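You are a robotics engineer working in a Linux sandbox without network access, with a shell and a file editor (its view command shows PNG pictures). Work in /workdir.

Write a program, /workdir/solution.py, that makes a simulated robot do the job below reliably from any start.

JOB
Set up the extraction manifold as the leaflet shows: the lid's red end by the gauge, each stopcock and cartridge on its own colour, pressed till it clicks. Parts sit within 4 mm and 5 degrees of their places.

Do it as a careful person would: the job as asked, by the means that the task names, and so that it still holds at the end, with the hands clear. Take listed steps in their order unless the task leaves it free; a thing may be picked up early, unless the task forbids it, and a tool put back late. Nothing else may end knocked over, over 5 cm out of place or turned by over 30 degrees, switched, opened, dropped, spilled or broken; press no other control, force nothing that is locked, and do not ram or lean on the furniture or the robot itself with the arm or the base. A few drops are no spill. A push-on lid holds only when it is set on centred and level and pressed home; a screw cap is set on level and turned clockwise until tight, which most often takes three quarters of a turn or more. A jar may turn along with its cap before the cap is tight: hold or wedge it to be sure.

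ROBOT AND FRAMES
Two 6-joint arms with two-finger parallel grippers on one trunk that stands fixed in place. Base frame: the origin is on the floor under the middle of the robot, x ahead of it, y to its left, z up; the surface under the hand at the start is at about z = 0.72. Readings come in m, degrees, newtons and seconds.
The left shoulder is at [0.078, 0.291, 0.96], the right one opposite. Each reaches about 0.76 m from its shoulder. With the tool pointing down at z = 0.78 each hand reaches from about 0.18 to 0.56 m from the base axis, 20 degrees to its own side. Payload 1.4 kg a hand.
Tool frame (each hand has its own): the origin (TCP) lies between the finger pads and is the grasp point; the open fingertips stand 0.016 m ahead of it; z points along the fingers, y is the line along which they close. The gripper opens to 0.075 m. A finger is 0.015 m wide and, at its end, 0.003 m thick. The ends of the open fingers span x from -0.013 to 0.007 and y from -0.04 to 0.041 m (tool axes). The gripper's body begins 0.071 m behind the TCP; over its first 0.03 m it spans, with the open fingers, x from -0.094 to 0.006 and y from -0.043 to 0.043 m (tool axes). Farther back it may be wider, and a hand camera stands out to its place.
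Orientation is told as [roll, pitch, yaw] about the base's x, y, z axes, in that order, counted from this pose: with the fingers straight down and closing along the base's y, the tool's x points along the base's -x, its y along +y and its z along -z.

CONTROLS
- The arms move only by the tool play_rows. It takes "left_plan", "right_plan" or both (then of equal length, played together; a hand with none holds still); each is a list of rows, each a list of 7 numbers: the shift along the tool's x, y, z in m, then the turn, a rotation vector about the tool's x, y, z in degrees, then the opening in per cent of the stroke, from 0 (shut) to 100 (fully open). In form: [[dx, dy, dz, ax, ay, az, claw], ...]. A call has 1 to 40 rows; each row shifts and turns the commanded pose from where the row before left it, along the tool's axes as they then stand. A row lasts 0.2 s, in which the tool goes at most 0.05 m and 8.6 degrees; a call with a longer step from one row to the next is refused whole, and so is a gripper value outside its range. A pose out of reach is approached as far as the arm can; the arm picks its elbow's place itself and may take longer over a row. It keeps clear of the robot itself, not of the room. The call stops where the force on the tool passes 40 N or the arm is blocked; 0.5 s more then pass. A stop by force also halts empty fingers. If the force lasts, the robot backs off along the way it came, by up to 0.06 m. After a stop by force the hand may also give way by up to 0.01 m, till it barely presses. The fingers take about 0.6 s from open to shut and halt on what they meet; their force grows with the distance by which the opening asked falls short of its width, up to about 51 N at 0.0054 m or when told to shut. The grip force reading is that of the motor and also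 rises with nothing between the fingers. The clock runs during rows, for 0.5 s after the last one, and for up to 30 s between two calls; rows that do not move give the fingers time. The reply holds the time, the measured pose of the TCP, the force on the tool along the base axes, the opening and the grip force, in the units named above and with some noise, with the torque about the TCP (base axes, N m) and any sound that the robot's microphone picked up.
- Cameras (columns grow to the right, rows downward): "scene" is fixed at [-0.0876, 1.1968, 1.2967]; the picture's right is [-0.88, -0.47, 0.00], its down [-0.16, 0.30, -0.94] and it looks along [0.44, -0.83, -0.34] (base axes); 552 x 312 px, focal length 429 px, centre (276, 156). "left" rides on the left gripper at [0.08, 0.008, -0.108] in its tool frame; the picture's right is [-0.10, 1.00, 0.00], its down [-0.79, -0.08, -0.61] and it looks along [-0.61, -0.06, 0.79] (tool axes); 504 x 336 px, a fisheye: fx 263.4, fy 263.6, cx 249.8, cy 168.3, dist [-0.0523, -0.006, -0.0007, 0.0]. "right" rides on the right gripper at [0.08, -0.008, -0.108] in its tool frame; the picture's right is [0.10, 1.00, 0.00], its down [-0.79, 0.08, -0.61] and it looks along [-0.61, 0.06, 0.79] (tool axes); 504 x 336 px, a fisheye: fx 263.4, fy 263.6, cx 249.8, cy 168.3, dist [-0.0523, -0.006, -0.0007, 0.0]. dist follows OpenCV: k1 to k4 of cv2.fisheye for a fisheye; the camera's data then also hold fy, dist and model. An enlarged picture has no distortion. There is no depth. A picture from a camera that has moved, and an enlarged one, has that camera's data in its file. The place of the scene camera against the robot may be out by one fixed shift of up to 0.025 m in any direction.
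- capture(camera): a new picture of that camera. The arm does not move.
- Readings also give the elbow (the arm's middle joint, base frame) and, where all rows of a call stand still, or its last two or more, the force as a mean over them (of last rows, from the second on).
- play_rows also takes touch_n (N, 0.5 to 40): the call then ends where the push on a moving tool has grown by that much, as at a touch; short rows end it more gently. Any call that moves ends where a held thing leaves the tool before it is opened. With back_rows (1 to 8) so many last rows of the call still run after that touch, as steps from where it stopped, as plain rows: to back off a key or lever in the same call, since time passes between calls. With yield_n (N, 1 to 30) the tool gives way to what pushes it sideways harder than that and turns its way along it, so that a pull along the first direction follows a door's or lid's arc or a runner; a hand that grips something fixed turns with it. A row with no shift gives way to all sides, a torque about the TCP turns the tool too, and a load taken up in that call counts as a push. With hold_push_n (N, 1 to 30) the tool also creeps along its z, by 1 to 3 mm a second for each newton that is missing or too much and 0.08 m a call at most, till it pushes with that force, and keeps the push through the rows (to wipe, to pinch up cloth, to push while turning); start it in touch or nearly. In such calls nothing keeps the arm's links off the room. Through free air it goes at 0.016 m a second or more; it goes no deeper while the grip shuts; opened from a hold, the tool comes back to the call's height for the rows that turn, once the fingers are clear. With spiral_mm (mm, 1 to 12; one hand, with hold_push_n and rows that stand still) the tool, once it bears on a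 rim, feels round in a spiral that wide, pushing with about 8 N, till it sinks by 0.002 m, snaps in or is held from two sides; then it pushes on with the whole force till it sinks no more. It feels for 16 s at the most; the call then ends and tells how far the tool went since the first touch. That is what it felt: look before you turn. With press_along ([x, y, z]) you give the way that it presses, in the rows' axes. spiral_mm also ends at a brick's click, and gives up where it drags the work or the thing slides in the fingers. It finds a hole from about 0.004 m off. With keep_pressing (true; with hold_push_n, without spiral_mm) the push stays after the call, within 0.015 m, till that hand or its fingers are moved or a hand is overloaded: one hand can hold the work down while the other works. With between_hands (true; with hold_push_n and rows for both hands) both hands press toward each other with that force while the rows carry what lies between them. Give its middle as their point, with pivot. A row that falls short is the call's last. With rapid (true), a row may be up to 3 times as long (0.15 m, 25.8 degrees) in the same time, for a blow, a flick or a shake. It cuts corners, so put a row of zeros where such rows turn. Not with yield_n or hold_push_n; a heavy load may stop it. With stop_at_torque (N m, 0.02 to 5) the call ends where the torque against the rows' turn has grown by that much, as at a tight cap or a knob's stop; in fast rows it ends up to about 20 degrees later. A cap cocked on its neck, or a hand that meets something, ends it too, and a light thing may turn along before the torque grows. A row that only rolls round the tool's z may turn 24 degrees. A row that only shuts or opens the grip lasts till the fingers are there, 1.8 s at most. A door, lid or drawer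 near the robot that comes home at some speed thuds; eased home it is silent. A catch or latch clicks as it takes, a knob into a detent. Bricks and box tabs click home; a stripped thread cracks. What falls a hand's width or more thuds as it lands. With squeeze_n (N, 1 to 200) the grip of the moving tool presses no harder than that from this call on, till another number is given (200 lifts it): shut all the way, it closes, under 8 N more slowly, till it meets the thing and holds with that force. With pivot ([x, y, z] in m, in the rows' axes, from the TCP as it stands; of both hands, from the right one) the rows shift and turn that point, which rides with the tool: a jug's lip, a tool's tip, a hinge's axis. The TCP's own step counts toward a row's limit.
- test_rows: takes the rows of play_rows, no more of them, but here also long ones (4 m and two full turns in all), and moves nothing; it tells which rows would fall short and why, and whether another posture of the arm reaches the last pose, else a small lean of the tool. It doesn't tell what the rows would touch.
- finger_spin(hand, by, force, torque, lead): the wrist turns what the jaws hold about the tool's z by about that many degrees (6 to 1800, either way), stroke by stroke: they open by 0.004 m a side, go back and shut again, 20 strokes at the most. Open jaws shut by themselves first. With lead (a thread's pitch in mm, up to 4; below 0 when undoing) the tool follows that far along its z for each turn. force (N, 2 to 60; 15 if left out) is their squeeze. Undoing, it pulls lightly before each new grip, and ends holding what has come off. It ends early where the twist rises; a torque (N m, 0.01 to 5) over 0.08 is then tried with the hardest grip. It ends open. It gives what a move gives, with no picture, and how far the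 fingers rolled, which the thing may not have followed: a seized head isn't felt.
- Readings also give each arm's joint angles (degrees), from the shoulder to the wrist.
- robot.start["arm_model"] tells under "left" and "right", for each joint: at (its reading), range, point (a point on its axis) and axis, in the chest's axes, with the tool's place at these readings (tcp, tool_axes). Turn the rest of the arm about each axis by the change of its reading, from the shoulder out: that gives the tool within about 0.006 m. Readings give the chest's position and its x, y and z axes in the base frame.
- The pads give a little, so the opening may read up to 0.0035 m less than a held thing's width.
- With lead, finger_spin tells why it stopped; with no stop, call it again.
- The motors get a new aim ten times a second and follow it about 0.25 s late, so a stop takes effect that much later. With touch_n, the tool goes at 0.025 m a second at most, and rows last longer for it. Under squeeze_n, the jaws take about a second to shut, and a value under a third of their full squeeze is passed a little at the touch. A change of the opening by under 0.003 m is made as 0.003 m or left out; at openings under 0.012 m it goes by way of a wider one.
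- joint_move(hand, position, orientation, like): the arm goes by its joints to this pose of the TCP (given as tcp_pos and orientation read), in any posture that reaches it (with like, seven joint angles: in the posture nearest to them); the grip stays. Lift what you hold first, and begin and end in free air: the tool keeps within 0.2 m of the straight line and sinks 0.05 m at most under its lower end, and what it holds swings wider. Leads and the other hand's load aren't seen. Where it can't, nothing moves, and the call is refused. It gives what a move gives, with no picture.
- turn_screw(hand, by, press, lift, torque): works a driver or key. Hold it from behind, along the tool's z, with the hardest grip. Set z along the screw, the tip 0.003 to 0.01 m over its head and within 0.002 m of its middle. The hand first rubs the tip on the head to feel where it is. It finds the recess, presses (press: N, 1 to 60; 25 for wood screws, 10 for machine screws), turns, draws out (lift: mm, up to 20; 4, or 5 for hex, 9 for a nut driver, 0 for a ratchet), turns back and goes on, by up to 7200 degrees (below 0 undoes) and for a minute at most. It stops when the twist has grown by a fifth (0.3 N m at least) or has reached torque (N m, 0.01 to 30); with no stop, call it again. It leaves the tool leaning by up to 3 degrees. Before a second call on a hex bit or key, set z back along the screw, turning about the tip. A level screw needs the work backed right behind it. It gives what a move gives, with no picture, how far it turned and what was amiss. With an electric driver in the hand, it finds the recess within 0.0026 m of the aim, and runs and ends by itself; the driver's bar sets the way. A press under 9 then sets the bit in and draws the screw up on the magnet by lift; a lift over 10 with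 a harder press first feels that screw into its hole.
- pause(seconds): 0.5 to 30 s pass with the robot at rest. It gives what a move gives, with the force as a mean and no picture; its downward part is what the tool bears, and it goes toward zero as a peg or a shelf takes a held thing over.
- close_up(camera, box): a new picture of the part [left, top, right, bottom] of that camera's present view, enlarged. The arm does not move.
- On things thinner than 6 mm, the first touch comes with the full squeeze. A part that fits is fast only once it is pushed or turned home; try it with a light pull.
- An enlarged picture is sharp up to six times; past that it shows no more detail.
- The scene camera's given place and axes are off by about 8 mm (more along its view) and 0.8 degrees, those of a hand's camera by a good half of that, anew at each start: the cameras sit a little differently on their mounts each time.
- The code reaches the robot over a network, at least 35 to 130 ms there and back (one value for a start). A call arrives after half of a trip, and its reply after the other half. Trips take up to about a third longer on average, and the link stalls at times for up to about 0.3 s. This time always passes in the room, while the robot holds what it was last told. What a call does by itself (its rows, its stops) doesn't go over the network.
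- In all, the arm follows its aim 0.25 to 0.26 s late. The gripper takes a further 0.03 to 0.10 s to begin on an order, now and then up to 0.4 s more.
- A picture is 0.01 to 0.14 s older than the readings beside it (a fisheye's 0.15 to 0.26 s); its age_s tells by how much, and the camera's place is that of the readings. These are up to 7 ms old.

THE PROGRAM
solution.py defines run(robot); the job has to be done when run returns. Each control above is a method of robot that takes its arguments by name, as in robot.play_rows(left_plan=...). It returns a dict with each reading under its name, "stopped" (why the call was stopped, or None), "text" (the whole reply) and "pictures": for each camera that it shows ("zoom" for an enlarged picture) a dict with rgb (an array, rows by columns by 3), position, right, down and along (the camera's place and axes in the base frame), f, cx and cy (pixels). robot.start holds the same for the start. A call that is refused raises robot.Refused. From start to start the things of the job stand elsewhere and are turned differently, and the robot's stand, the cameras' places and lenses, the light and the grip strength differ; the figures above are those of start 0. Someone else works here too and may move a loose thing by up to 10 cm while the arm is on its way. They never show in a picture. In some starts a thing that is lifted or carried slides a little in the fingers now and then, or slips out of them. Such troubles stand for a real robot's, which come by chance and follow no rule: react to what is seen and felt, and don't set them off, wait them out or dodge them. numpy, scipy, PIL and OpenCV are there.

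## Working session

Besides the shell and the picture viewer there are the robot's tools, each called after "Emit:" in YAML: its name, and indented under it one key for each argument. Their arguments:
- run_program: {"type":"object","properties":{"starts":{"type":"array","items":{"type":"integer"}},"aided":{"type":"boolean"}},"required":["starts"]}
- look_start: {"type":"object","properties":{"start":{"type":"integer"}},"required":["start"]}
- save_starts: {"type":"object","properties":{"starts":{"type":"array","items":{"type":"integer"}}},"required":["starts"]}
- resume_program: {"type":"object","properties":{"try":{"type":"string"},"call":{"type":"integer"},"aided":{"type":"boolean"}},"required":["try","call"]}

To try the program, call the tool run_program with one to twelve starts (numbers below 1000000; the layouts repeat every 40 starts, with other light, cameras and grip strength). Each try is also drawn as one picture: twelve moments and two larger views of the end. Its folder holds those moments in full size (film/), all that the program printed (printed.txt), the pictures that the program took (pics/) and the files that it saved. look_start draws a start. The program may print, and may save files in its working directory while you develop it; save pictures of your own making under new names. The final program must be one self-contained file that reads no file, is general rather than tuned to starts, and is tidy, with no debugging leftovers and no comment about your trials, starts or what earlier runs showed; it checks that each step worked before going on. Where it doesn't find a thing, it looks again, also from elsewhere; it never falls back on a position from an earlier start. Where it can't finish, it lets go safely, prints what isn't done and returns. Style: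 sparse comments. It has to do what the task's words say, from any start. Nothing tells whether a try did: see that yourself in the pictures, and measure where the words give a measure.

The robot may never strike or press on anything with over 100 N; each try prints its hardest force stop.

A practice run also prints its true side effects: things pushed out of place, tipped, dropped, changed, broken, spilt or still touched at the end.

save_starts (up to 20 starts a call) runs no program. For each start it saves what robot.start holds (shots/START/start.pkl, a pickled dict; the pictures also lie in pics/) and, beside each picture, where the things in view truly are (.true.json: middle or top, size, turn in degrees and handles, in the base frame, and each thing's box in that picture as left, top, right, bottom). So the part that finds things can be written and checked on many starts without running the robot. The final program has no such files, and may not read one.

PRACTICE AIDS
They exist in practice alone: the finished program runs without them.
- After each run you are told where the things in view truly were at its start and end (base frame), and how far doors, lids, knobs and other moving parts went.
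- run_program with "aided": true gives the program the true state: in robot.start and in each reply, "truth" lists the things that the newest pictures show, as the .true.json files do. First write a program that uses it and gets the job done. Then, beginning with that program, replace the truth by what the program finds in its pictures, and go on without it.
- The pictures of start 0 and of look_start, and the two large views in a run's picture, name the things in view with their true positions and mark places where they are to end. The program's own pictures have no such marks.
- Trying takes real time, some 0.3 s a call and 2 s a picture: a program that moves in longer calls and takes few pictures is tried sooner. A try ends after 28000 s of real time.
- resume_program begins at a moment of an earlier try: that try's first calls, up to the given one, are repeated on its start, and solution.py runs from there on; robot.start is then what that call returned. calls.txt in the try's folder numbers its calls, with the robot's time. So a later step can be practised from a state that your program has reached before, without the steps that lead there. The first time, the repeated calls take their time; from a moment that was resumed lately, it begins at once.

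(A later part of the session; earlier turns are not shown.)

```bash
cd /workdir && cat src/75_hands.py
```

```text
# ---------------------------------------------------------------- picking and putting

HOVER = 0.014
# How far off a thing's lower end may be and still go in.
PLAY = {"vial": 0.0014, "stopcock": 0.001, "cartridge": 0.002}
PECKS = [np.zeros(3)] * 2 + [radius * heading(angle * DEG) for radius, angles in ((1.3, (0, 180, 60, 240, 120, 300)), (2.5, (30, 210, 90, 270)))
                             for angle in angles]
# The lid may be set on with one long side lower than the other.
ROLLS = pose(turn(0, np.array([0, -4, 4, -8, 8]) * DEG))
# How the carrier is tilted into a corner of the tank: shift, roll and pitch, push.
TILTING = [((-0.008, -0.008, 0), (8, 3), (0, 0, -2)),
           ((0, -0.008, 0), (8, 3), (3.5, 0, -2)),
           ((0, -0.008, -0.005), (8, 0), (2.5, 0, -2)),
           ((0, 0, -0.005), (8, 0), (1.4, 3, -2)),
           ((0, 0, -0.016), (0, 0), (1, 1.4, -4))]


def overtop(thing, tool):
    """How far the thing stands above the fingertips."""
    return max(thing.corners[:, 2].max() - apply(tool, TIP_CORNERS)[:, 2].min(), 0)


def hover_over(arm, thing, tool):
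    above, slack = reachable(arm, shifted(tool, (overtop(thing, tool) + np.array([[0.035], [0.025], [0.015], [0.005]])) * EZ))
    return above[np.argmax(slack > -2 * DEG)]


class Hands(Eyes):
    def best_gap(self, arm, thing, tool, width):
        """The opening that leaves the fingers most room on both their sides."""
        gaps = opening(thing.kind, width, thing.upright) + np.arange(0, 0.013, 0.002)
        room = self.space(thing).clearance(*arm_spheres(arm, np.tile(arm.ik(tool)[0], (len(gaps), 1)), gaps))
        return gaps[np.minimum(room, (gaps - gaps[0]) / 2 + 0.001).argmax()]

    # -- picking

    def look_at(self, arm, thing, leg, earlier=()):
        """Spots the thing; a round one that turns out to be rolled is still taken from the same side."""
        before, view = thing.pose, self.spot(arm, thing, earlier)
        spin = spin_between(before, thing.pose) if thing.kind in LYING else 0
        leg.grasp = flat(0, 0, 0, -spin) @ leg.grasp
        return view, abs(spin)

    def approach(self, thing, plan):
        """Brings a hand over the thing for the grip that plan() gives, and has it look from there."""
        def cost():
            grips = Grips(leg.grasp[None], np.array([leg.width]), 0, SPINS[:1])
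            return visit_costs(arm, thing.kind, grips, Station(None, thing.pose, thing.depth), self.space(thing), 0, 1).min()

        view = None
        for count in range(4):
            leg, spin = plan(), 0
            arm, goal = leg.arm, thing.pose @ leg.grasp
            note_leg(leg)
            hover, planned = hover_over(arm, thing, goal), cost()
            fresh = view and view.arm is arm and span(arm.q, hover) < 0.08
            if not fresh:
                self.forget_corrections()
            self.travel(arm, hover, self.best_gap(arm, thing, goal, leg.width))
            if not fresh:
                view, spin = self.look_at(arm, thing, leg)
            change = twist_of(thing.pose @ leg.grasp @ inv(goal), goal[:3, 3])
            if norm(change[:3]) < 0.005 and norm(change[3:]) < 8 * DEG and (count or spin < 15 * DEG) and cost() <= planned + 1.5:
                return leg, view
        raise Failed(f"the {thing} keeps moving")

    def pick(self, thing, plan):
        leg, view = self.approach(thing, plan)
        arm, goal = leg.arm, thing.pose @ leg.grasp
        arm.glide(shifted(goal, (overtop(thing, goal) + 0.005) * EZ))
        self.look_at(arm, thing, leg, [view])
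        goal = thing.pose @ leg.grasp
        height = apply(goal, PADS)[2]
        arm.take_aim(shifted(goal, (apply(arm.tool, PADS)[2] - height) * EZ), PADS, 0.0012, 2 * DEG, 3)
        arm.rise(height + 0.003 - apply(arm.tool, PADS)[2], 0.006)
        arm.take_aim(goal, PADS, 0.0015, 2.5 * DEG, 2)
        if thing.upright:
            arm.dip(PADS, height)
            arm.settle(PADS, height)
        else:
            arm.dip(PADS, height - apply(goal, TIP_CORNERS)[:, 2].min() + thing.corners[:, 2].min() - 0.0025)
        if apply(arm.tool, PADS)[2] > height + 0.009:
            for rack in (t for t in self.others(thing) if "rack" in t.kind):
                rack.lost = Space([rack.hull]).clearance(apply(arm.tool, PADS)[None, None], np.zeros(1), 0.06)[0] < 0.05
            raise Failed("the fingers landed on something")
        # The pads square the thing up, but leave it as it lay along them.
        miss = twist_of(inv(arm.tool) @ goal, PADS) * (1, 0, 1, 0, 1, 0)
        arm.width, arm.clicked = leg.width, False
        arm.grip(0, 6)
        note("shut", arm.gap, 1000 * miss[:3], miss[4] / DEG)
        if arm.emptied or arm.gap > leg.width + 0.003:
            raise Failed(f"the fingers did not close on the {thing}")
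        lift, thing.host, thing.depth, thing.fast = thing.depth + 0.02, None, 0.0, False
        arm.hold(thing, arm.tool @ motion(miss, PADS) @ inv(leg.grasp))
        arm.weight = WEIGHT.get(thing.kind, 0.0)
        arm.rise(lift + 0.003 * arm.weight)
        self.check_hold(arm)
        return leg

    # -- putting

    def best_seat(self, arm, stations):
        """The station, turned if it may be, that suits the grip best."""
        thing, space, least, chosen = arm.held, self.space(arm.held), np.inf, None
        for station in sorted(stations, key=lambda s: np.min(s.cost)):
            if np.min(station.cost) < least:
                spins = SPINS if thing.kind in LYING and station.free_turn else SPINS[:1]
                spins = ROLLS if thing.kind == "lid" and station.depth else spins
                grips = Grips(arm.grasp[None], np.array([arm.width]), 0, spins)
                costs = station.cost + visit_costs(arm, thing.kind, grips, station, space, 0.3, 1)[0] + 16 * abs(spins[:, 2, 1])
                if costs.min() < least:
                    least, chosen = costs.min(), replace(station, local=station.local @ spins[costs.argmin()])
        if not chosen:
            raise Failed(f"the {thing} can't be set down with this grip")
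        note("seat", least, chosen.host, yaw_of(chosen.local) / DEG, chosen.drop)
        return chosen

    def post_helper(self, arm, station):
        """The other hand looks at the opening from the side."""
        aside = unit(arm.tool[:3, 1] * (1, 1, 0))
        return self.watch([arm.other], station.mouth + 0.004 * EZ,
                          lambda way: abs(unit(way * (1, 1, 0)) @ aside) - 1.5 * norm(way) - 1.5 * abs(unit(way)[:, 2] - 0.55))

    def put(self, arm, stations):
        thing, helper = arm.held, None
        self.forget_corrections()

        def hover():
            return arm.above(arm.tool_for(station, station.depth), arm.tip, HOVER + 0.002 * arm.weight)

        for _ in range(3):
            station = self.best_seat(arm, stations)
            self.travel(arm, hover())
            if station.depth:
                helper = self.post_helper(arm, station)
                self.sight(arm, helper, thing, station)
            if span(arm.q, hover()) < 0.025:
                break
        if station.depth and thing.kind == "lid":
            self.set_lid_on(arm, station)
            return
        if station.depth:
            (self.tilt_in if thing.kind == "carrier" else self.enter)(arm, helper, station)
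        self.lower(arm, station)
        if station.clicks and not arm.clicked:
            self.click(arm, station)
        self.release(arm, station)
        if station.depth and not thing.fast:
            self.check_seat(arm, helper, thing, station)

    def enter(self, arm, helper, station):
        """Dips the held thing's end into its opening; where it lands on the rim, looks and aims anew."""
        thing, play = arm.held, PLAY[arm.held.kind]
        for count, peck in enumerate(PECKS):
            if count:
                for height in 0.01, 0.014:
                    if (thing.at() - station.mouth)[2] < 0.005:
                        arm.dip(arm.tip, station.mouth[2] + height)
                self.sight(arm, helper, thing, station)
            goal = shifted(arm.tool_for(station, station.depth), play * peck)
            if arm.take_aim(goal, arm.tip, 0.4 * play, 1.3 * DEG) > 2.5 * play:
                self.sight(arm, helper, thing, station)
                arm.take_aim(shifted(arm.tool_for(station, station.depth), play * peck), arm.tip, 0.4 * play, 1.3 * DEG)
            arm.dip(arm.tip, station.mouth[2] - 0.0045)
            note("dipped", 1000 * (thing.at() - station.mouth))
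            deeper = shifted(arm.tool, max(station.mouth[2] - 0.011 - thing.at()[2], -0.008) * EZ)
            arm.press(deeper, -(5 if thing.kind in PARTS else 0.5) * EZ, arm.tip)
            miss = thing.at() - station.mouth
            note("PECK", thing.kind, station.host.kind, count, 1000 * miss)
            if arm.clicked or miss[2] < -0.004 and norm(miss[:2]) < 0.006:
                return
        raise Failed(f"the {thing} did not go in")

    def set_lid_on(self, arm, station):
        lid = arm.held
        arm.take_aim(arm.tool_for(station, station.depth), arm.tip, 0.0008, 0.5 * DEG)
        arm.dip(arm.tip, station.pose[2, 3] - 0.006)
        note("lowered", 1000 * (lid.at() - station.pose[:3, 3]))
        self.release(arm, station)
        self.spot_lid(arm, lid)
        self.ease_home(lid)

    def tilt_in(self, arm, helper, station):
        """Sets one corner of the carrier into the tank, slides it against the walls there and levels it."""
        thing = arm.held

        def tool(corner, shift, tilt):
            frame, level = station.pose[:3, :3], arm.tool_for(station, station.depth)
            lean = frame @ (-corner[1] * tilt[0], corner[0] * tilt[1], 0) * DEG
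            return shifted(turned(level, lean, station.mouth), frame @ (corner * shift))

        def ease(corner):
            slack = reachable(arm, np.array([tool(corner, shift, tilt) for shift, tilt, _ in TILTING]))[1]
            return min(slack.min(), 3 * DEG) + DEG * CHANCE.random()

        for count, corner in enumerate(sorted(np.array(list(product((1, -1), (1, -1), [1]))), key=ease)[:0:-1]):
            if count:
                arm.rise(station.mouth[2] + 0.016 - thing.at()[2], 0.005)
                arm.glide(arm.tool_for(station, station.depth + 0.016), 0.005)
                self.sight(arm, helper, thing, station)
            first = tool(corner, *TILTING[0][:2])
            arm.glide(shifted(first, 0.02 * EZ), 0.005)
            arm.take_aim(first, arm.tip, 0.0015, 0.8 * DEG, 3)
            arm.dip(arm.tip, station.mouth[2] + 0.002)
            for shift, tilt, force in TILTING:
                arm.press(tool(corner, shift, tilt), station.pose[:3, :3] @ (corner * force), arm.tip, 4)
                note("tilting", corner[:2], *twist_of(inv(station.pose) @ shifted(thing.pose, -station.depth * EZ), np.zeros(3)).reshape(2, 3) * [[1000], [1 / DEG]])
            arm.press(arm.tool_for(station, station.depth - 0.03), -2 * EZ, arm.tip, 4)
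            self.check_hold(arm)
            note("sunk", 1000 * (thing.corners[::2, 2] - station.mouth[2]))
            if thing.corners[::2, 2].max() < station.mouth[2] - 0.014:
                return
        raise Failed(f"the {thing} did not go in")

    def lower(self, arm, station):
        """Lowers the held thing till it rests, or to where it is to be let fall."""
        thing = arm.held
        for peck in PECKS[1:8]:
            lean = cross(peck, EZ) * 1.7 * DEG
            goal = turned(arm.tool_for(station, 0), lean, station.pose[:3, 3] + 0.05 * EZ)
            if thing.at()[2] - station.pose[2, 3] > 0.004:
                arm.glide(goal, 0.007, False)
            if station.clicks:
                return
            if not station.drop:
                arm.press(goal, -(3 + arm.weight) * EZ, arm.tip, 2)
            note("lowered", 1000 * (thing.at() - station.pose[:3, 3]))
            if thing.at()[2] - station.pose[2, 3] < (0.01 if station.drop else 0.005) or not station.depth:
                return
            arm.rise(0.009)
        raise Failed(f"the {thing} did not go right down")

    def click(self, arm, station):
        """Presses ever harder till the thing clicks."""
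        with suppress(Failed):
            for force in 8, 14, 18, 23, 28:
                stopped = arm.press(arm.tool_for(station, 0), -force * EZ, arm.tip)
                miss = arm.held.at() - station.pose[:3, 3]
                note("press", force, hardest_push(arm, arm.q), 1000 * miss, stopped)
                if arm.clicked or "force" in (stopped or "") or norm(miss[:2]) > 0.008 or miss[2] < -0.012:
                    break
        if not arm.clicked:
            raise Failed(f"the {arm.held} did not click")

    def release(self, arm, station):
        thing, arm.held, arm.weight = arm.held, None, 0.0
        slip = (thing.kind in SIGNS) * (thing.at() - station.seat[:3, 3]) * (1, 1, 0)
        thing.pose, thing.fast = shifted(station.seat, slip), arm.clicked
        thing.host, thing.depth = station.host, station.depth + station.drop
        if thing.kind in LYING:
            arm.press(arm.tool_for(station, 0), -1.5 * EZ, arm.tip, 2, keen=0)
        elif not station.drop:
            arm.follow([arm.q], False)
        arm.grip(self.best_gap(arm, thing, arm.tool, arm.width), 4)
        arm.rise(overtop(thing, arm.tool) + 0.012)

    def check_seat(self, arm, helper, thing, station):
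        place = self.sight(arm, helper, thing, station)
        if place is None:
            thing.host = thing.host if thing.kind in WEIGHT else None
            raise Missing(thing)
        miss = twist_of(inv(thing.pose) @ place, np.zeros(3))
        note("SEATED", thing, 1000 * miss[:3], miss[3:] / DEG)
        if thing.kind not in LYING or not station.holds(replace(thing, pose=place)):
            thing.pose = place

    def lid_miss(self, lid):
        """How the lid is shifted and turned from lying level in the tank."""
        return twist_of(inv(flat(*lid.host.at(LID_SEAT), yaw_of(lid.host.pose))) @ lid.pose, np.zeros(3))

    def seat_lid(self, lid):
        tank = lid.host
        self.relocate(lid, flat(*lid.at()[:2], TABLE + LID_SEAT, yaw_of(lid.pose)))
        level = flat(*lid.at()[:2], TABLE, yaw_of(lid.pose))
        self.relocate(lid, tank.pose @ inv(level) @ lid.pose)
        self.relocate(tank, level)
        lid.fast = True

    def secure_lid(self, lid):
        """Looks whether the lid still lies level in the tank, and pushes it home if it doesn't."""
        self.forget_corrections()
        for aside in lid.pose[:3, 1], -lid.pose[:3, 1]:
            arm = self.watch(self.arms, lid.centre, lambda way: -6 * norm(way - 0.15 * aside - 0.2 * EZ))
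            if arm:
                self.spot_lid(arm, lid)
                off = self.lid_miss(lid)
                note("LEVEL", 1000 * off[:3], off[3:] / DEG)
                if abs(off[3]) < 2.8 * DEG and abs(off[4]) < DEG:
                    self.seat_lid(lid)
                    return
        self.ease_home(lid)

    def ease_home(self, lid):
        """Pushes the lid along and across, toward its low side or the middle, till it lies level and goes no farther."""
        axis, stops = 0, 0
        for count in range(7):
            off = self.lid_miss(lid)
            high_side = off[:2] + (-0.12 * off[4], 0.15 * off[3])
            way = -math.copysign(1, high_side[axis]) * heading(yaw_of(lid.pose) + axis * math.pi / 2)
            stopped = self.nudge_lid(lid, way, abs(off[axis]) + 0.015, 5 + count / 2)
            axis, stops = (1 - axis, stops + 1) if stopped else (axis, 0)
            off = self.lid_miss(lid)
            note("LID", stopped, 1000 * off[:3], off[3:] / DEG)
            if stops >= 2 and norm(off[:3]) < 0.018 and abs(off[3]) < 3.2 * DEG and abs(off[4]) < (0.9 + 0.15 * count) * DEG:
                self.seat_lid(lid)
                return
        raise Failed("the lid did not drop in")

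    def nudge_lid(self, lid, way, length, force):
        """Pushes the lid by its bar; tells whether it came to a stop within this length."""
        spot = lid.centre + 0.094 * lid.pose[:3, 0] * round(-way @ lid.pose[:3, 0]) - 0.004 * way
        chosen = pusher(lid, spot, 0.035 * way, [0.0205], self.arms, self.space(lid))
        if not chosen:
            raise Failed("the lid can't be pushed home")
        arm, start = chosen[0], shifted(chosen[1], -0.003 * way - lid.centre)
        self.forget_corrections()
        self.travel(arm, hover_over(arm, lid, shifted(start, lid.centre)))
        arm.grip(0, 4)
        self.spot_lid(arm, lid)
        start = shifted(start, lid.centre)
        arm.glide(shifted(start, 0.02 * EZ))
        arm.take_aim(start, PADS, 0.0015, 3 * DEG, 2)
        arm.dip(PADS, apply(start, PADS)[2])
        arm.settle(PADS, apply(start, PADS)[2])
        steps = np.arange(0, 0.05, 0.001)
        touch = Space([lid.hull]).clearance(*arm_spheres(arm, arm.ik(shifted(start, steps[:, None] * way))[0], 0)) < 0
        note("push", arm.side, way @ lid.pose[:3, :3], "tool z", start[:3, 2] @ lid.pose[:3, :3], "x", start[:3, 0] @ lid.pose[:3, :3], "gap", touch.argmax(), arm.q / DEG)
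        gone = arm.urge(way, steps[touch.argmax()] + length, force) - steps[touch.argmax()]
        self.relocate(lid, shifted(lid.pose, max(gone - 0.005, 0) * way))
        arm.glide(start, 0.005, False)
        arm.rise(0.035)
        self.spot_lid(arm, lid)
        return gone < length

    def best_shove(self, thing):
        """A shove for a thing that can't be gripped; where that won't free it, a little one for a rack beside it."""
        plan = plan_shove(thing, self.arms, self.space(thing))
        for rack in (t for t in self.racks_by(thing, 0.04) if t not in self.shoved):
            if plan and easiest_pick(thing.moved(pose(None, (plan.length - 0.005) * plan.way)), self.arms, self.space(thing)) < 10:
                break
            stack = self.stack(rack)
            aside = plan_rack_shove(rack, thing, self.arms, self.space(*stack), self.space(thing, *stack))
            if aside:
                return aside
        if not plan:
            raise Stuck(f"the {thing} can't be reached")
        return plan

    def shove(self, thing, arm, start, way, length):
        self.forget_corrections()
        self.travel(arm, hover_over(arm, max(self.stack(thing), key=lambda t: t.centre[2]), start))
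        before, weight = thing.centre, WEIGHT.get(thing.kind, 0)
        self.spot(arm, thing)
        if norm(thing.centre - before) < 0.008:
            start = shifted(start, thing.centre - before)
            arm.grip(0, 4)
            arm.glide(shifted(start, (overtop(thing, start) + 0.005) * EZ))
            arm.glide(start, 0.005, False)
            arm.press(start, -weight * EZ, PADS)
            if "rack" in thing.kind:
                self.shoved.append(thing)
                arm.urge(way, length, 9)
            else:
                arm.press(shifted(start, length * way), weight * (0.7 * way - EZ), PADS, 12)
            note("shoved", thing, way, length, 1000 * (arm.tool - start)[:3, 3])
            self.relocate(thing, shifted(thing.pose, (arm.tool - start)[:3, 3] * (1, 1, 0)))
            arm.rise(overtop(thing, arm.tool) + 0.02)
            thing.lost = True

    def recover(self):
        """After a mishap, empty hands open and all hands back away."""
        for arm in self.arms:
            if arm.held and arm.emptied:
                arm.held.lost, arm.held, arm.weight = True, None, 0.0
            if not arm.held and not arm.claw:
                arm.grip(max(arm.gap, arm.width) + 0.008, 4)
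            self.withdraw(arm)
```

```bash
cd /workdir && cat src/72_eyes.py src/80_job.py
```

```text
# ---------------------------------------------------------------- moving the arms, and looking again

GOOD = {"tank": 0.24, "carrier": 0.42, "lid": 0.42, "vial": 0.31, "stopcock": 0.28, "cartridge": 0.34,
        "vial rack": 0.3, "stopcock rack": 0.3, "cartridge rack": 0.3}
LOOKOUTS = np.array([(x, y, TABLE) for x in (0.35, 0.57) for y in (-0.46, -0.22, 0.02, 0.26, 0.5)])
RETREATS = PARKED + np.outer((75, 50, 25, 0), (DEG, 0, 0, 0, 0, 0))


class Barred(Failed):
    """No way was found for the arm, and it has not moved."""


class Missing(Failed):
    def __init__(self, thing):
        super().__init__(f"the {thing} is not where it was")
        thing.lost = True


def resting(thing):
    """How well the pose of a thing at rest is known, as seen from a hand."""
    spin = 0.3 if thing.kind == "stopcock" else 0.01
    if thing.kind not in LYING:
        return spread_matrix((0.004, 0.004, 0.003), (0.007, 0.007, 0.02))
    if thing.upright:
        return spread_matrix((0.004, 0.004, 0.003), (0.025, 0.025, spin))
    return spread_matrix((0.003, 0.006, 0.006), (0.2, 0.015, spin), frame_along(thing.axis, EZ))


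def in_hand(arm):
    """A held thing lies midway between the pads, and may have slid or swung along them."""
    if arm.held.kind in LYING:
        prior = spread_matrix((0.003, 0.0006, 0.003), (0.02, 0.08, 0.02), arm.tool[:3, :3])
    else:
        prior = spread_matrix((0.003, 0.001, 0.003), (0.06, 0.08, 0.02), arm.held.pose[:3, :3])
    if arm.held.kind == "stopcock":
        spin = np.outer(*[np.r_[0, 0, 0, arm.held.axis]] * 2)
        prior = (np.eye(6) - spin) @ prior @ (np.eye(6) - spin) + spin / 0.2 ** 2
    lever = np.eye(6)
    lever[:3, 3:] = -skew(apply(arm.tool, PADS) - arm.held.centre)
    return lever.T @ prior @ lever


def wedged(carrier, tank, end):
    """The carrier with one end down in the tank and the other on its rim."""
    return Thing(carrier.kind, tank.pose @ pose(turn(1, -end * 27 * DEG), (end * 0.016, 0, 0.064)))


def trusted(found):
    return found.quality > GOOD[found.thing.kind] + 3 / (found.count + 10)


def miscoloured(found, others):
    """Whether a part of another colour suits the pictures much better."""
    def worth(colour):
        guess = replace(found.thing, colour=colour)
        return sum(o.scores().sum() for view in found.views for o in outlines_of([guess], view, others, 0.002))

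    return found.thing.kind in PARTS and found.quality < 0.7 and max(map(worth, range(6))) > 1.4 * worth(found.thing.colour)


def fit_pair(groups, priors, views, others, anchor):
    """Fits two groups of things in the views of one or both hands; the anchor group ties the cameras together."""
    def place(k, seen_in):
        found = pinpoint(groups[k], priors[k], seen_in, others + groups[1 - k])
        if trusted(found):
            groups[k] = [t.moved(found.thing.pose @ inv(groups[k][0].pose)) for t in groups[k]]

    groups, views = list(groups), list(views)
    place(anchor, views[-1:])
    if len(views) > 1:
        seen = locate(groups[anchor], spread_matrix(0.004, 0.01), views[:1], others + groups[1 - anchor])
        views[0] = views[0].moved(inv(seen.change))
    place(1 - anchor, views)
    return fit_all(groups, priors + [LOOSE, FIXED][-len(views):], views, others, 0.002)


class Eyes(Bench):
    def go(self, arm, goal, gap=None):
        around = self.space(arm.held, arm=arm), max(arm.gap, gap or 0), load_of(arm)
        hubs = RETREATS[around[0].clearance(*arm_spheres(arm, RETREATS, *around[1:]), 0.03) > 0.025]
        for stops in [arm.q, goal], *([arm.q, hub, goal] for hub in hubs):
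            legs = [clear_path(arm, a, b, *around) for a, b in zip(stops, stops[1:])]
            if all(legs):
                break
        else:
            raise Barred("no free way for the arm")
        path = [arm.q]
        for q in sum(legs, []):
            if span(path[-1], q) > 0:
                path += arm.joint_path(q, path[-1], 0.8 if arm.weight else 1.1) + [q]
        note("travel", arm.side, len(path), goal / DEG)
        aims, before = arm.aims_for(path[1:] + [goal]), arm.motor
        rows = arm.rows(aims[:len(aims) // 2])
        if gap and not arm.held:
            arm.set_gap(gap)
        if play({arm: rows + arm.rows(aims[len(aims) // 2:])}):
            raise Failed("the arm was stopped on its way")
        if span(arm.q, goal) > 0.06 and abs(arm.stray).max() < 2.2 * DEG:
            raise Failed("the arm fell short")
        if abs(arm.stray).max() > 2.2 * DEG:
            arm.anchor()
            arm.follow([goal], False)
        else:
            arm.learn(before)
        note("arrived", (arm.q - goal) / DEG)

    def travel(self, arm, goal, gap=None):
        """Takes the arm through free air to these joint angles; the other arm makes way."""
        other = arm.other
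        sweep = arm_spheres(arm, np.linspace(arm.q, goal, 12), max(arm.gap, gap or 0), load_of(arm))
        clear = (q for q in [other.q, *RETREATS] if Space(arm_solids(other, q)).clearance(*sweep, 0.04).min() > 0.028)
        aside = next(clear, PARKED)
        if span(other.q, aside) > 0.03:
            self.go(other, aside)
        self.go(arm, goal, gap)

    def withdraw(self, arm):
        """Lifts the hand straight up till it is clear of everything."""
        heights = np.arange(0, 0.15, 0.01)
        q, slack = reachable(arm, shifted(arm.tool, heights[:, None] * EZ))
        spheres = arm_spheres(arm, q, arm.gap, load_of(arm))
        tight = (self.space(arm.held).clearance(*spheres) < 0.008) | (headroom(*spheres) < 0.04)
        if tight[0]:
            arm.rise(heights[tight & (slack > -3 * DEG)].max(initial=0) + 0.01)

    def watch(self, arms, point, worth):
        """Takes one of these hands to the worthiest place from which its camera sees the point."""
        choices = []
        for arm in arms:
            other, camera = arm.other, arm.tool @ arm.mount
            q, eyes = vantages(arm, point)
            if unit(apply(inv(camera), point)) @ (0, -0.3, 0.95) > 0.95:
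                q, eyes = np.r_[q, [arm.q]], np.r_[eyes, [camera[:3, 3]]]
            score = worth(eyes - point) - 0.3 * span(q, arm.q) + 0.15 * (span(q, arm.q) == 0)
            centres, radii = arm_spheres(other, other.q[None], other.gap)
            for spot in point + np.outer((0, 0.012), EZ):
                score -= 0.7 * (self.space(other.held).solids.cast(spot, unit(eyes - spot))[0] < norm(eyes - spot))
            order = np.argsort(-score)
            order = order[in_sight(eyes[order], point, centres[0], radii + 0.003)][:600]
            score[order] -= 0.4 * ~in_sight(eyes[order], point + 0.012 * EZ, centres[0], radii + 0.001)
            order = order[np.argsort(-score[order])][:300]
            if len(order):
                spheres = arm_spheres(arm, q[order], arm.gap if arm.held else STROKE, load_of(arm))
                room = self.space(arm.held, arm=arm).clearance(*spheres, 0.04)
                choices += [(score[k], arm, q[k]) for k in order[(room > 0.03) & (headroom(*spheres) > 0.12)][:48:8]]
        for score, arm, q in sorted(choices, key=lambda choice: -choice[0]):
            note("watch", arm.side, score)
            with suppress(Barred):
                if span(q, arm.q) > 0:
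                    (self.go if arm.other.held else self.travel)(arm, q, STROKE)
                return arm
        return None

    # -- measuring

    def forget_corrections(self):
        for arm in self.arms:
            arm.correct(-arm.bias)

    def adopt(self, thing, place, arms):
        """Takes over a measured pose. A small shift is put down to the arms; returns their correction."""
        shift = replace(thing, pose=place).centre - thing.centre
        excess = shift * (1, 1, 0) * max(1 - 0.004 / (norm(shift[:2]) + 1e-9), 0)
        self.relocate(thing, shifted(place, -shift))
        self.relocate(thing.root, shifted(thing.root.pose, excess))
        for arm in arms:
            arm.correct(excess - shift)
        return pose(None, excess - shift)

    def spot(self, arm, thing, earlier=()):
        """Checks a resting thing's pose from where the hand is, and that of a rack that it lies close to."""
        views = [*earlier, self.zoom(arm, thing.corners, 0.015)]
        found = pinpoint([thing], resting(thing), views, self.others(thing))
        note_fit("spot", [thing], [found], self.others(thing))
        if not trusted(found) or miscoloured(found, self.others(thing)):
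            raise Missing(thing)
        view = views[-1].moved(self.adopt(thing, found.thing.pose, [arm]))
        for rack in self.racks_by(thing, 0.015):
            found = locate([rack], resting(rack), [view], self.others(rack))
            note_fit("rack", [rack], [found], self.others(rack))
            if found.quality > 0.5:
                self.relocate(rack, found.thing.pose)
        return view

    def spot_lid(self, arm, lid):
        """Finds how the loose lid lies on the tank: level, or with either side dropped in."""
        views, others = [self.zoom(arm, lid.corners, 0.015)], self.others(lid)
        level = flat(*lid.at()[:2], lid.host.at(0.1135)[2], yaw_of(lid.pose))
        prior = spread_matrix((0.005, 0.005, 0.005), (0.025, 0.025, 0.015), level[:3, :3])
        found = best([locate([replace(lid, pose=level @ pose(turn(0, roll * DEG)))], prior, views, others) for roll in (0, -5, 5)])
        note_fit("lid", [lid], [found], others)
        if not trusted(found):
            raise Missing(lid)
        self.relocate(lid, found.thing.pose)

    def check_hold(self, arm):
        thing = arm.held
        found = locate([thing], in_hand(arm), [self.zoom(arm, thing.corners, 0.01)], self.others(thing))
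        note_fit("hold", [thing], [found], self.others(thing))
        if trusted(found):
            arm.hold(thing, found.thing.pose)

    def sight(self, arm, helper, thing, station):
        """Measures a thing and its station's host in the same pictures, and returns the thing's pose if it was seen."""
        host, points = station.host, np.r_[thing.corners, [station.mouth]]
        groups = [[thing], [host.host, host] if host.kind == "stopcock" else [host]]
        host, others = groups[1][0], self.others(*groups[0], *groups[1])
        priors = [in_hand(arm) if arm.held else resting(thing), resting(host)]
        views = [self.zoom(a, points, 0.015) for a in (helper, arm) if a]
        tries = []
        for anchor in [0] if host.kind == "tank" else [1, 0]:
            if not tries or any(len(s) > 40 and s.mean() < 0.4 for found in tries[0] for s in found.scores):
                tries.append(fit_pair(groups, priors, views, others, anchor))
        fits = max(tries, key=lambda pair: pair[0].quality + pair[1].quality)
        note_fit("sight", [thing, host], fits, others, groups[1][1:])
        if fits[1].quality < 0.7 * GOOD[host.kind] and (host.kind != "tank" or fits[1].count > 60):
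            raise Missing(host)
        if trusted(fits[0]) and arm.held:
            spin = flat(0, 0, 0, spin_between(thing.pose, fits[0].thing.pose))
            arm.hold(thing, fits[0].thing.pose)
            if thing.kind in LYING and (station.free_turn or reachable(arm, arm.tool_for(station, station.depth))[1] < -3 * DEG):
                station.local = station.local @ spin
        if helper:
            helper.correct(apply(fits[0].views[0].pose @ inv(views[0].pose), station.mouth) - station.mouth)
        correction = self.adopt(host, fits[1].thing.pose, [a for a in (helper, arm) if a]) if trusted(fits[1]) else np.eye(4)
        return correction @ fits[0].thing.pose if trusted(fits[0]) else None

    # -- searching

    def search(self, thing, holes=()):
        """Looks for a lost thing: where it last was, then all over the bench. A stack is told by its top."""
        stack = self.stack(thing)
        for t in stack:
            t.lost = False
        thing = max([thing] + [t for t in stack if t.kind in SIGNS and t.fast], key=lambda t: t.centre[2])
        thing.lost, last = True, thing.centre * (1, 1, 0) + TABLE * EZ
        arms = [arm for arm in self.arms if not arm.weight]
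        for arm in (arm for arm in self.arms if arm.weight):
            with suppress(Barred):
                self.travel(arm, RETREATS[1])
        for point in [last, *sorted(LOOKOUTS, key=lambda p: norm(p - last))]:
            views = []
            for angle in np.array([0, 120, 240]) * DEG:
                aside = heading(angle + math.atan2(point[1], point[0]))
                arm = self.watch(arms, point + 0.05 * aside + 0.05 * EZ, lambda way: -6 * norm(way - 0.1 * aside - 0.26 * EZ))
                if arm:
                    views.append(self.picture(arm))
            found = views and self.recognise(thing, holes, views, point)
            note_search(thing, found, views, self.others(thing))
            if found and found.quality > GOOD[thing.kind] + 0.05:
                if thing.kind in SIGNS and thing.fast:
                    root = thing.root
                    self.relocate(root, rested(root.moved(found.thing.pose @ inv(thing.pose))))
                else:
                    self.relocate(thing, found.thing.pose)
                    thing.host, thing.depth = found.thing.host, found.thing.depth
                thing.lost = False
                self.count_vials()
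                self.fence()
                return
        raise Stuck(f"the {thing} is nowhere to be seen")

    def recognise(self, thing, holes, views, point):
        """The best fit of a lost thing to views of the bench round this point."""
        def overhead(floor=TABLE):
            half = 0.25 if thing.kind in SIGNS or thing.host else 0.18
            return Overhead(views, (point[:2] - half, point[:2] + half), floor)

        def big(one, floor=TABLE):
            beside = [t for t in self.others(*self.stack(one.root)) if t.kind in SIGNS and one.kind not in WEIGHT]
            found = find_big(one.kind, overhead(floor), beside)
            if found and one.kind not in ("lid", "tank") and found.thing.pose[:3, 0] @ one.pose[:3, 0] < 0:
                found.thing.pose = found.thing.pose @ flat(0, 0, 0, math.pi)
            return found

        def near(kind):
            return [t for t in others if t.kind == kind and norm((t.centre - point)[:2]) < 0.22]

        others, fits = self.others(*self.stack(thing)), []
        if thing.kind in WEIGHT and not thing.fast:
            inside = [0.009] * (thing.kind == "carrier")
            floors = [TABLE] + [tank.at(height)[2] for tank in near("tank") for height in [0.114] + inside]
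            guesses = [found.thing for floor in floors for found in [big(thing, floor)] if found]
            guesses += [wedged(thing, tank, end) for tank in near("tank") for end in (-1, 1) if inside]
            fits = [self.lodged(guess, views) for guess in guesses]
        elif thing.kind in SIGNS:
            fits = [big(thing, thing.at()[2] if thing.fast else TABLE)]
        else:
            rack = thing.host and "rack" in thing.host.kind and big(thing.host)
            if rack and trusted(rack):
                self.relocate(thing.host, rack.thing.pose)
            for floor in [TABLE] + [lid.at(0.015)[2] for lid in near("lid")]:
                fits += find_lying([thing.kind], thing.colour, overhead(floor), others)
        for hole in (h for h in holes if thing.kind in LYING and norm((h.mouth - point)[:2]) < 0.2):
            guess = Thing(thing.kind, hole.seat, thing.colour, hole.host, hole.depth + hole.drop)
            fits.append(pinpoint([guess], resting(guess), views, others))
        return best([f for f in fits if f and all(norm(t.centre - f.thing.centre) > 0.01 for t in others)])

    def lodged(self, guess, views):
        """A carrier or lid may rest aslant on something, and in or on the tank."""
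        loose = spread_matrix((0.008, 0.008, 0.01), (0.12, 0.06, 0.04), guess.pose[:3, :3])
        found, aslant, tank = fit([guess], resting(guess), views, [], 0.002), locate([guess], loose, views, []), self.the("tank")
        found = aslant if aslant.quality > found.quality + 0.08 else found
        x, y, z = apply(inv(tank.pose), found.thing.at())
        if abs(x) < 0.12 and abs(y) < 0.05:
            found.thing.host, found.thing.depth = tank, max(EXTENT["tank"][2] - z, 0)
        return found
# ---------------------------------------------------------------- the job

STEPS = ("carrier", "vial", "lid", "stopcock", "cartridge")
FLOOR = 0.009


class Job(Hands):
    def need(self, kind, colour=UNKNOWN):
        """The thing as it is known; one that hasn't been seen yet counts as lost."""
        if not self.the(kind, colour):
            self.things.append(Thing(kind, flat(0.45, 0, TABLE, 0), colour, lost=True))
        return self.the(kind, colour)

    def found(self, kind):
        if self.need(kind).lost:
            self.search(self.the(kind))
        return self.the(kind)

    def take_stock(self):
        self.survey()
        for kind in SIGNS:
            try:
                self.found(kind)
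            except (Failed, self.robot.Refused):
                self.things.remove(self.the(kind))

    def vacant(self, stations, thing):
        return [s for s in stations if all(norm(t.at() - s.pose[:3, 3]) > 0.012 for t in self.others(thing) if t.kind in LYING)]

    def port(self, colour):
        return Station(self.the("lid"), flat(row(0.035)[colour], 0, 0.023, 0), 0.009, 1)

    def stops(self, thing):
        """Handy places to set the thing down for a new grip: its rack's holes, its port, or across the tank's rim."""
        rack = self.the(thing.kind + " rack")
        if thing.kind == "lid":
            return [Station(self.the("tank"), flat(x, 0, 0.118, yaw * DEG), 0, 0.5)
                    for x in (-0.05, 0, 0.05) for yaw in range(0, 360, 15) if 25 < yaw % 180 < 155]
        holes = [Station(rack, flat(x, 0, SEAT[thing.kind], 0), SUNK[thing.kind], 1) for x in row(0.04) if rack and not rack.lost]
        return self.vacant(holes, thing) + ([self.port(thing.colour)] if thing.kind == "stopcock" else [])

    def spots(self, thing):
        return self.stops(thing) + free_spots(thing, self.space(thing), 36)

    def refuges(self, thing, cost=0.0):
        """Where to leave a thing that can't go to its goal; at worst on its end, to fall over."""
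        spots = [replace(s, cost=s.cost + cost) for s in self.spots(thing)]
        return spots + [Station(None, pose(None, s.pose[:3, 3]), 0, cost + 30) for s in spots if not s.upright]

    def plan(self, thing, goals, whim, limit):
        legs = []
        for relays in self.stops, self.spots:
            if not legs or legs[0].cost > 10 + whim:
                legs += filter(None, [route(thing, goals, lambda: relays(thing), self.arms, self.space(thing), whim, limit)])
        if not legs:
            raise Stuck(f"the {thing} can't be reached")
        return legs[-1]

    def holder(self, thing):
        return next((arm for arm in self.arms if arm.held is thing), None)

    def carry(self, thing, goals, mishaps, whim, limit):
        """One leg of the thing's way. After a mishap with the thing in hand, it is tried again or set down in turn."""
        aims, cost = goals if mishaps % 2 else [], 10
        if not self.holder(thing):
            leg = self.pick(thing, lambda: self.plan(thing, goals, whim, limit))
            aims, cost = goals if leg.station in goals else [leg.station], leg.cost + 6
        self.put(self.holder(thing), aims + self.refuges(thing, cost))

    def catch_up(self, thing, goals):
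        """Finds the thing again, and whatever else has to be known to move it."""
        for host in [t for t in self.things if t.lost and t.kind in SIGNS and t is not thing]:
            with suppress(Stuck):
                self.search(host)
            for t in self.stack(host):
                t.lost = False
        if thing.lost:
            self.search(thing, goals + self.stops(thing))

    def move(self, thing, shoves, limit):
        """Takes the thing to its place, in as many legs as it takes; tells whether it got there.

        Where all its grips cost more than the limit it is shoved first, so many times at most."""
        note("==", thing, shoves, limit)
        goals, mishaps, troubled, stuck = self.goals(thing), 0, False, False
        for count in range(10 + 2 * shoves):
            try:
                if troubled:
                    self.recover()
                troubled = False
                self.catch_up(thing, goals)
                if any(goal.holds(thing) for goal in goals):
                    thing.fast |= thing.kind in WEIGHT
                    note_checkpoint(self, thing)
                    return True
                if stuck:
                    self.shove(**vars(self.best_shove(thing)))
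                    shoves, stuck = shoves - 1, False
                else:
                    if thing.kind == "stopcock" and count > 1:
                        goals[-1].cost *= 0.6
                    self.carry(thing, goals, mishaps, 0.6 * max(mishaps, count - 3), limit)
            except Stuck as trouble:
                note("STUCK", trouble)
                if stuck or not shoves or thing.lost:
                    break
                stuck = True
            except (Failed, self.robot.Refused) as trouble:
                note("TROUBLE", trouble, thing.centre)
                mishaps, troubled, stuck = mishaps + 1, True, False
        self.let_go()
        return any(goal.holds(thing) for goal in goals)

    def let_go(self):
        """Sets down whatever is still held; at worst right where it is."""
        for last in False, False, True:
            with suppress(Failed, self.robot.Refused):
                self.recover()
                for arm in self.arms:
                    if arm.held and last:
                        thing, arm.held = arm.held, None
                        arm.rise(TABLE + 0.002 - thing.corners[:, 2].min())
                        thing.lost, arm.weight = True, 0.0
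                        self.recover()
                    elif arm.held:
                        self.put(arm, self.refuges(arm.held))

    # -- the leaflet's steps

    def goals(self, thing):
        if thing.kind == "carrier":
            return [Station(self.found("tank"), flat(0, 0, FLOOR + drop, yaw), 0.118 - FLOOR - drop, 100 * drop, drop=drop)
                    for drop in (0, 0.01, 0.02, 0.03) for yaw in (0, math.pi)]
        if thing.kind == "vial":
            return self.vacant([Station(self.the("carrier"), flat(x, 0, 0.004, 0), 0.063) for x in row(0.035)], thing)[:2]
        if thing.kind == "lid":
            return [Station(self.the("tank"), flat(0, 0, LID_SEAT, 0), 0.009)]
        if thing.kind == "stopcock":
            port = replace(self.port(thing.colour), cost=0, clicks=True)
            return [replace(port, free_turn=False), replace(port, cost=12)]
        return [Station(self.the("stopcock", thing.colour), flat(0, 0, 0.032, 0), 0.009, clicks=True)]

    def members(self, kind):
        if kind == "vial":
            self.found("vial rack")
            return [t for t in self.things if t.kind == "vial"]
        return [self.need(kind, colour) for colour in (range(6) if kind in PARTS else [UNKNOWN])]

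    def place(self, things):
        """Brings all these things to their places, the easy ones first."""
        for shoves, daring in (0, 1), (0, 1), (4, 1.3), (3, 99):
            things = [t for t in things if not self.move(t, shoves, daring * (5 if t.kind in LYING else 2.2))]
        if things:
            raise Failed("not in place: " + ", ".join(map(str, things)))

    def lid_is_home(self):
        lid = self.the("lid")
        for _ in range(3):
            with suppress(Failed, self.robot.Refused):
                self.recover()
                self.catch_up(lid, [])
                self.secure_lid(lid)
                return True
        self.seat_lid(lid)
        lid.lost = False
        return False

    def park(self):
        self.let_go()
        for arm in self.arms:
            with suppress(Failed, self.robot.Refused):
                self.travel(arm, RETREATS[1], STROKE)


def run(robot):
    job, steps, home = Job(robot), list(STEPS), True
    try:
        job.take_stock()
        while steps:
            job.place(job.members(steps[0]))
            if steps.pop(0) in PARTS:
                home = job.lid_is_home()
        print("The manifold is set up." if home else "All parts are on, but the lid is not seen to lie level in the tank.")
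    except (Failed, robot.Refused) as trouble:
        print(f"Stopped ({trouble}). Steps not done: {', '.join(steps)}.")
    finally:
        job.park()
```

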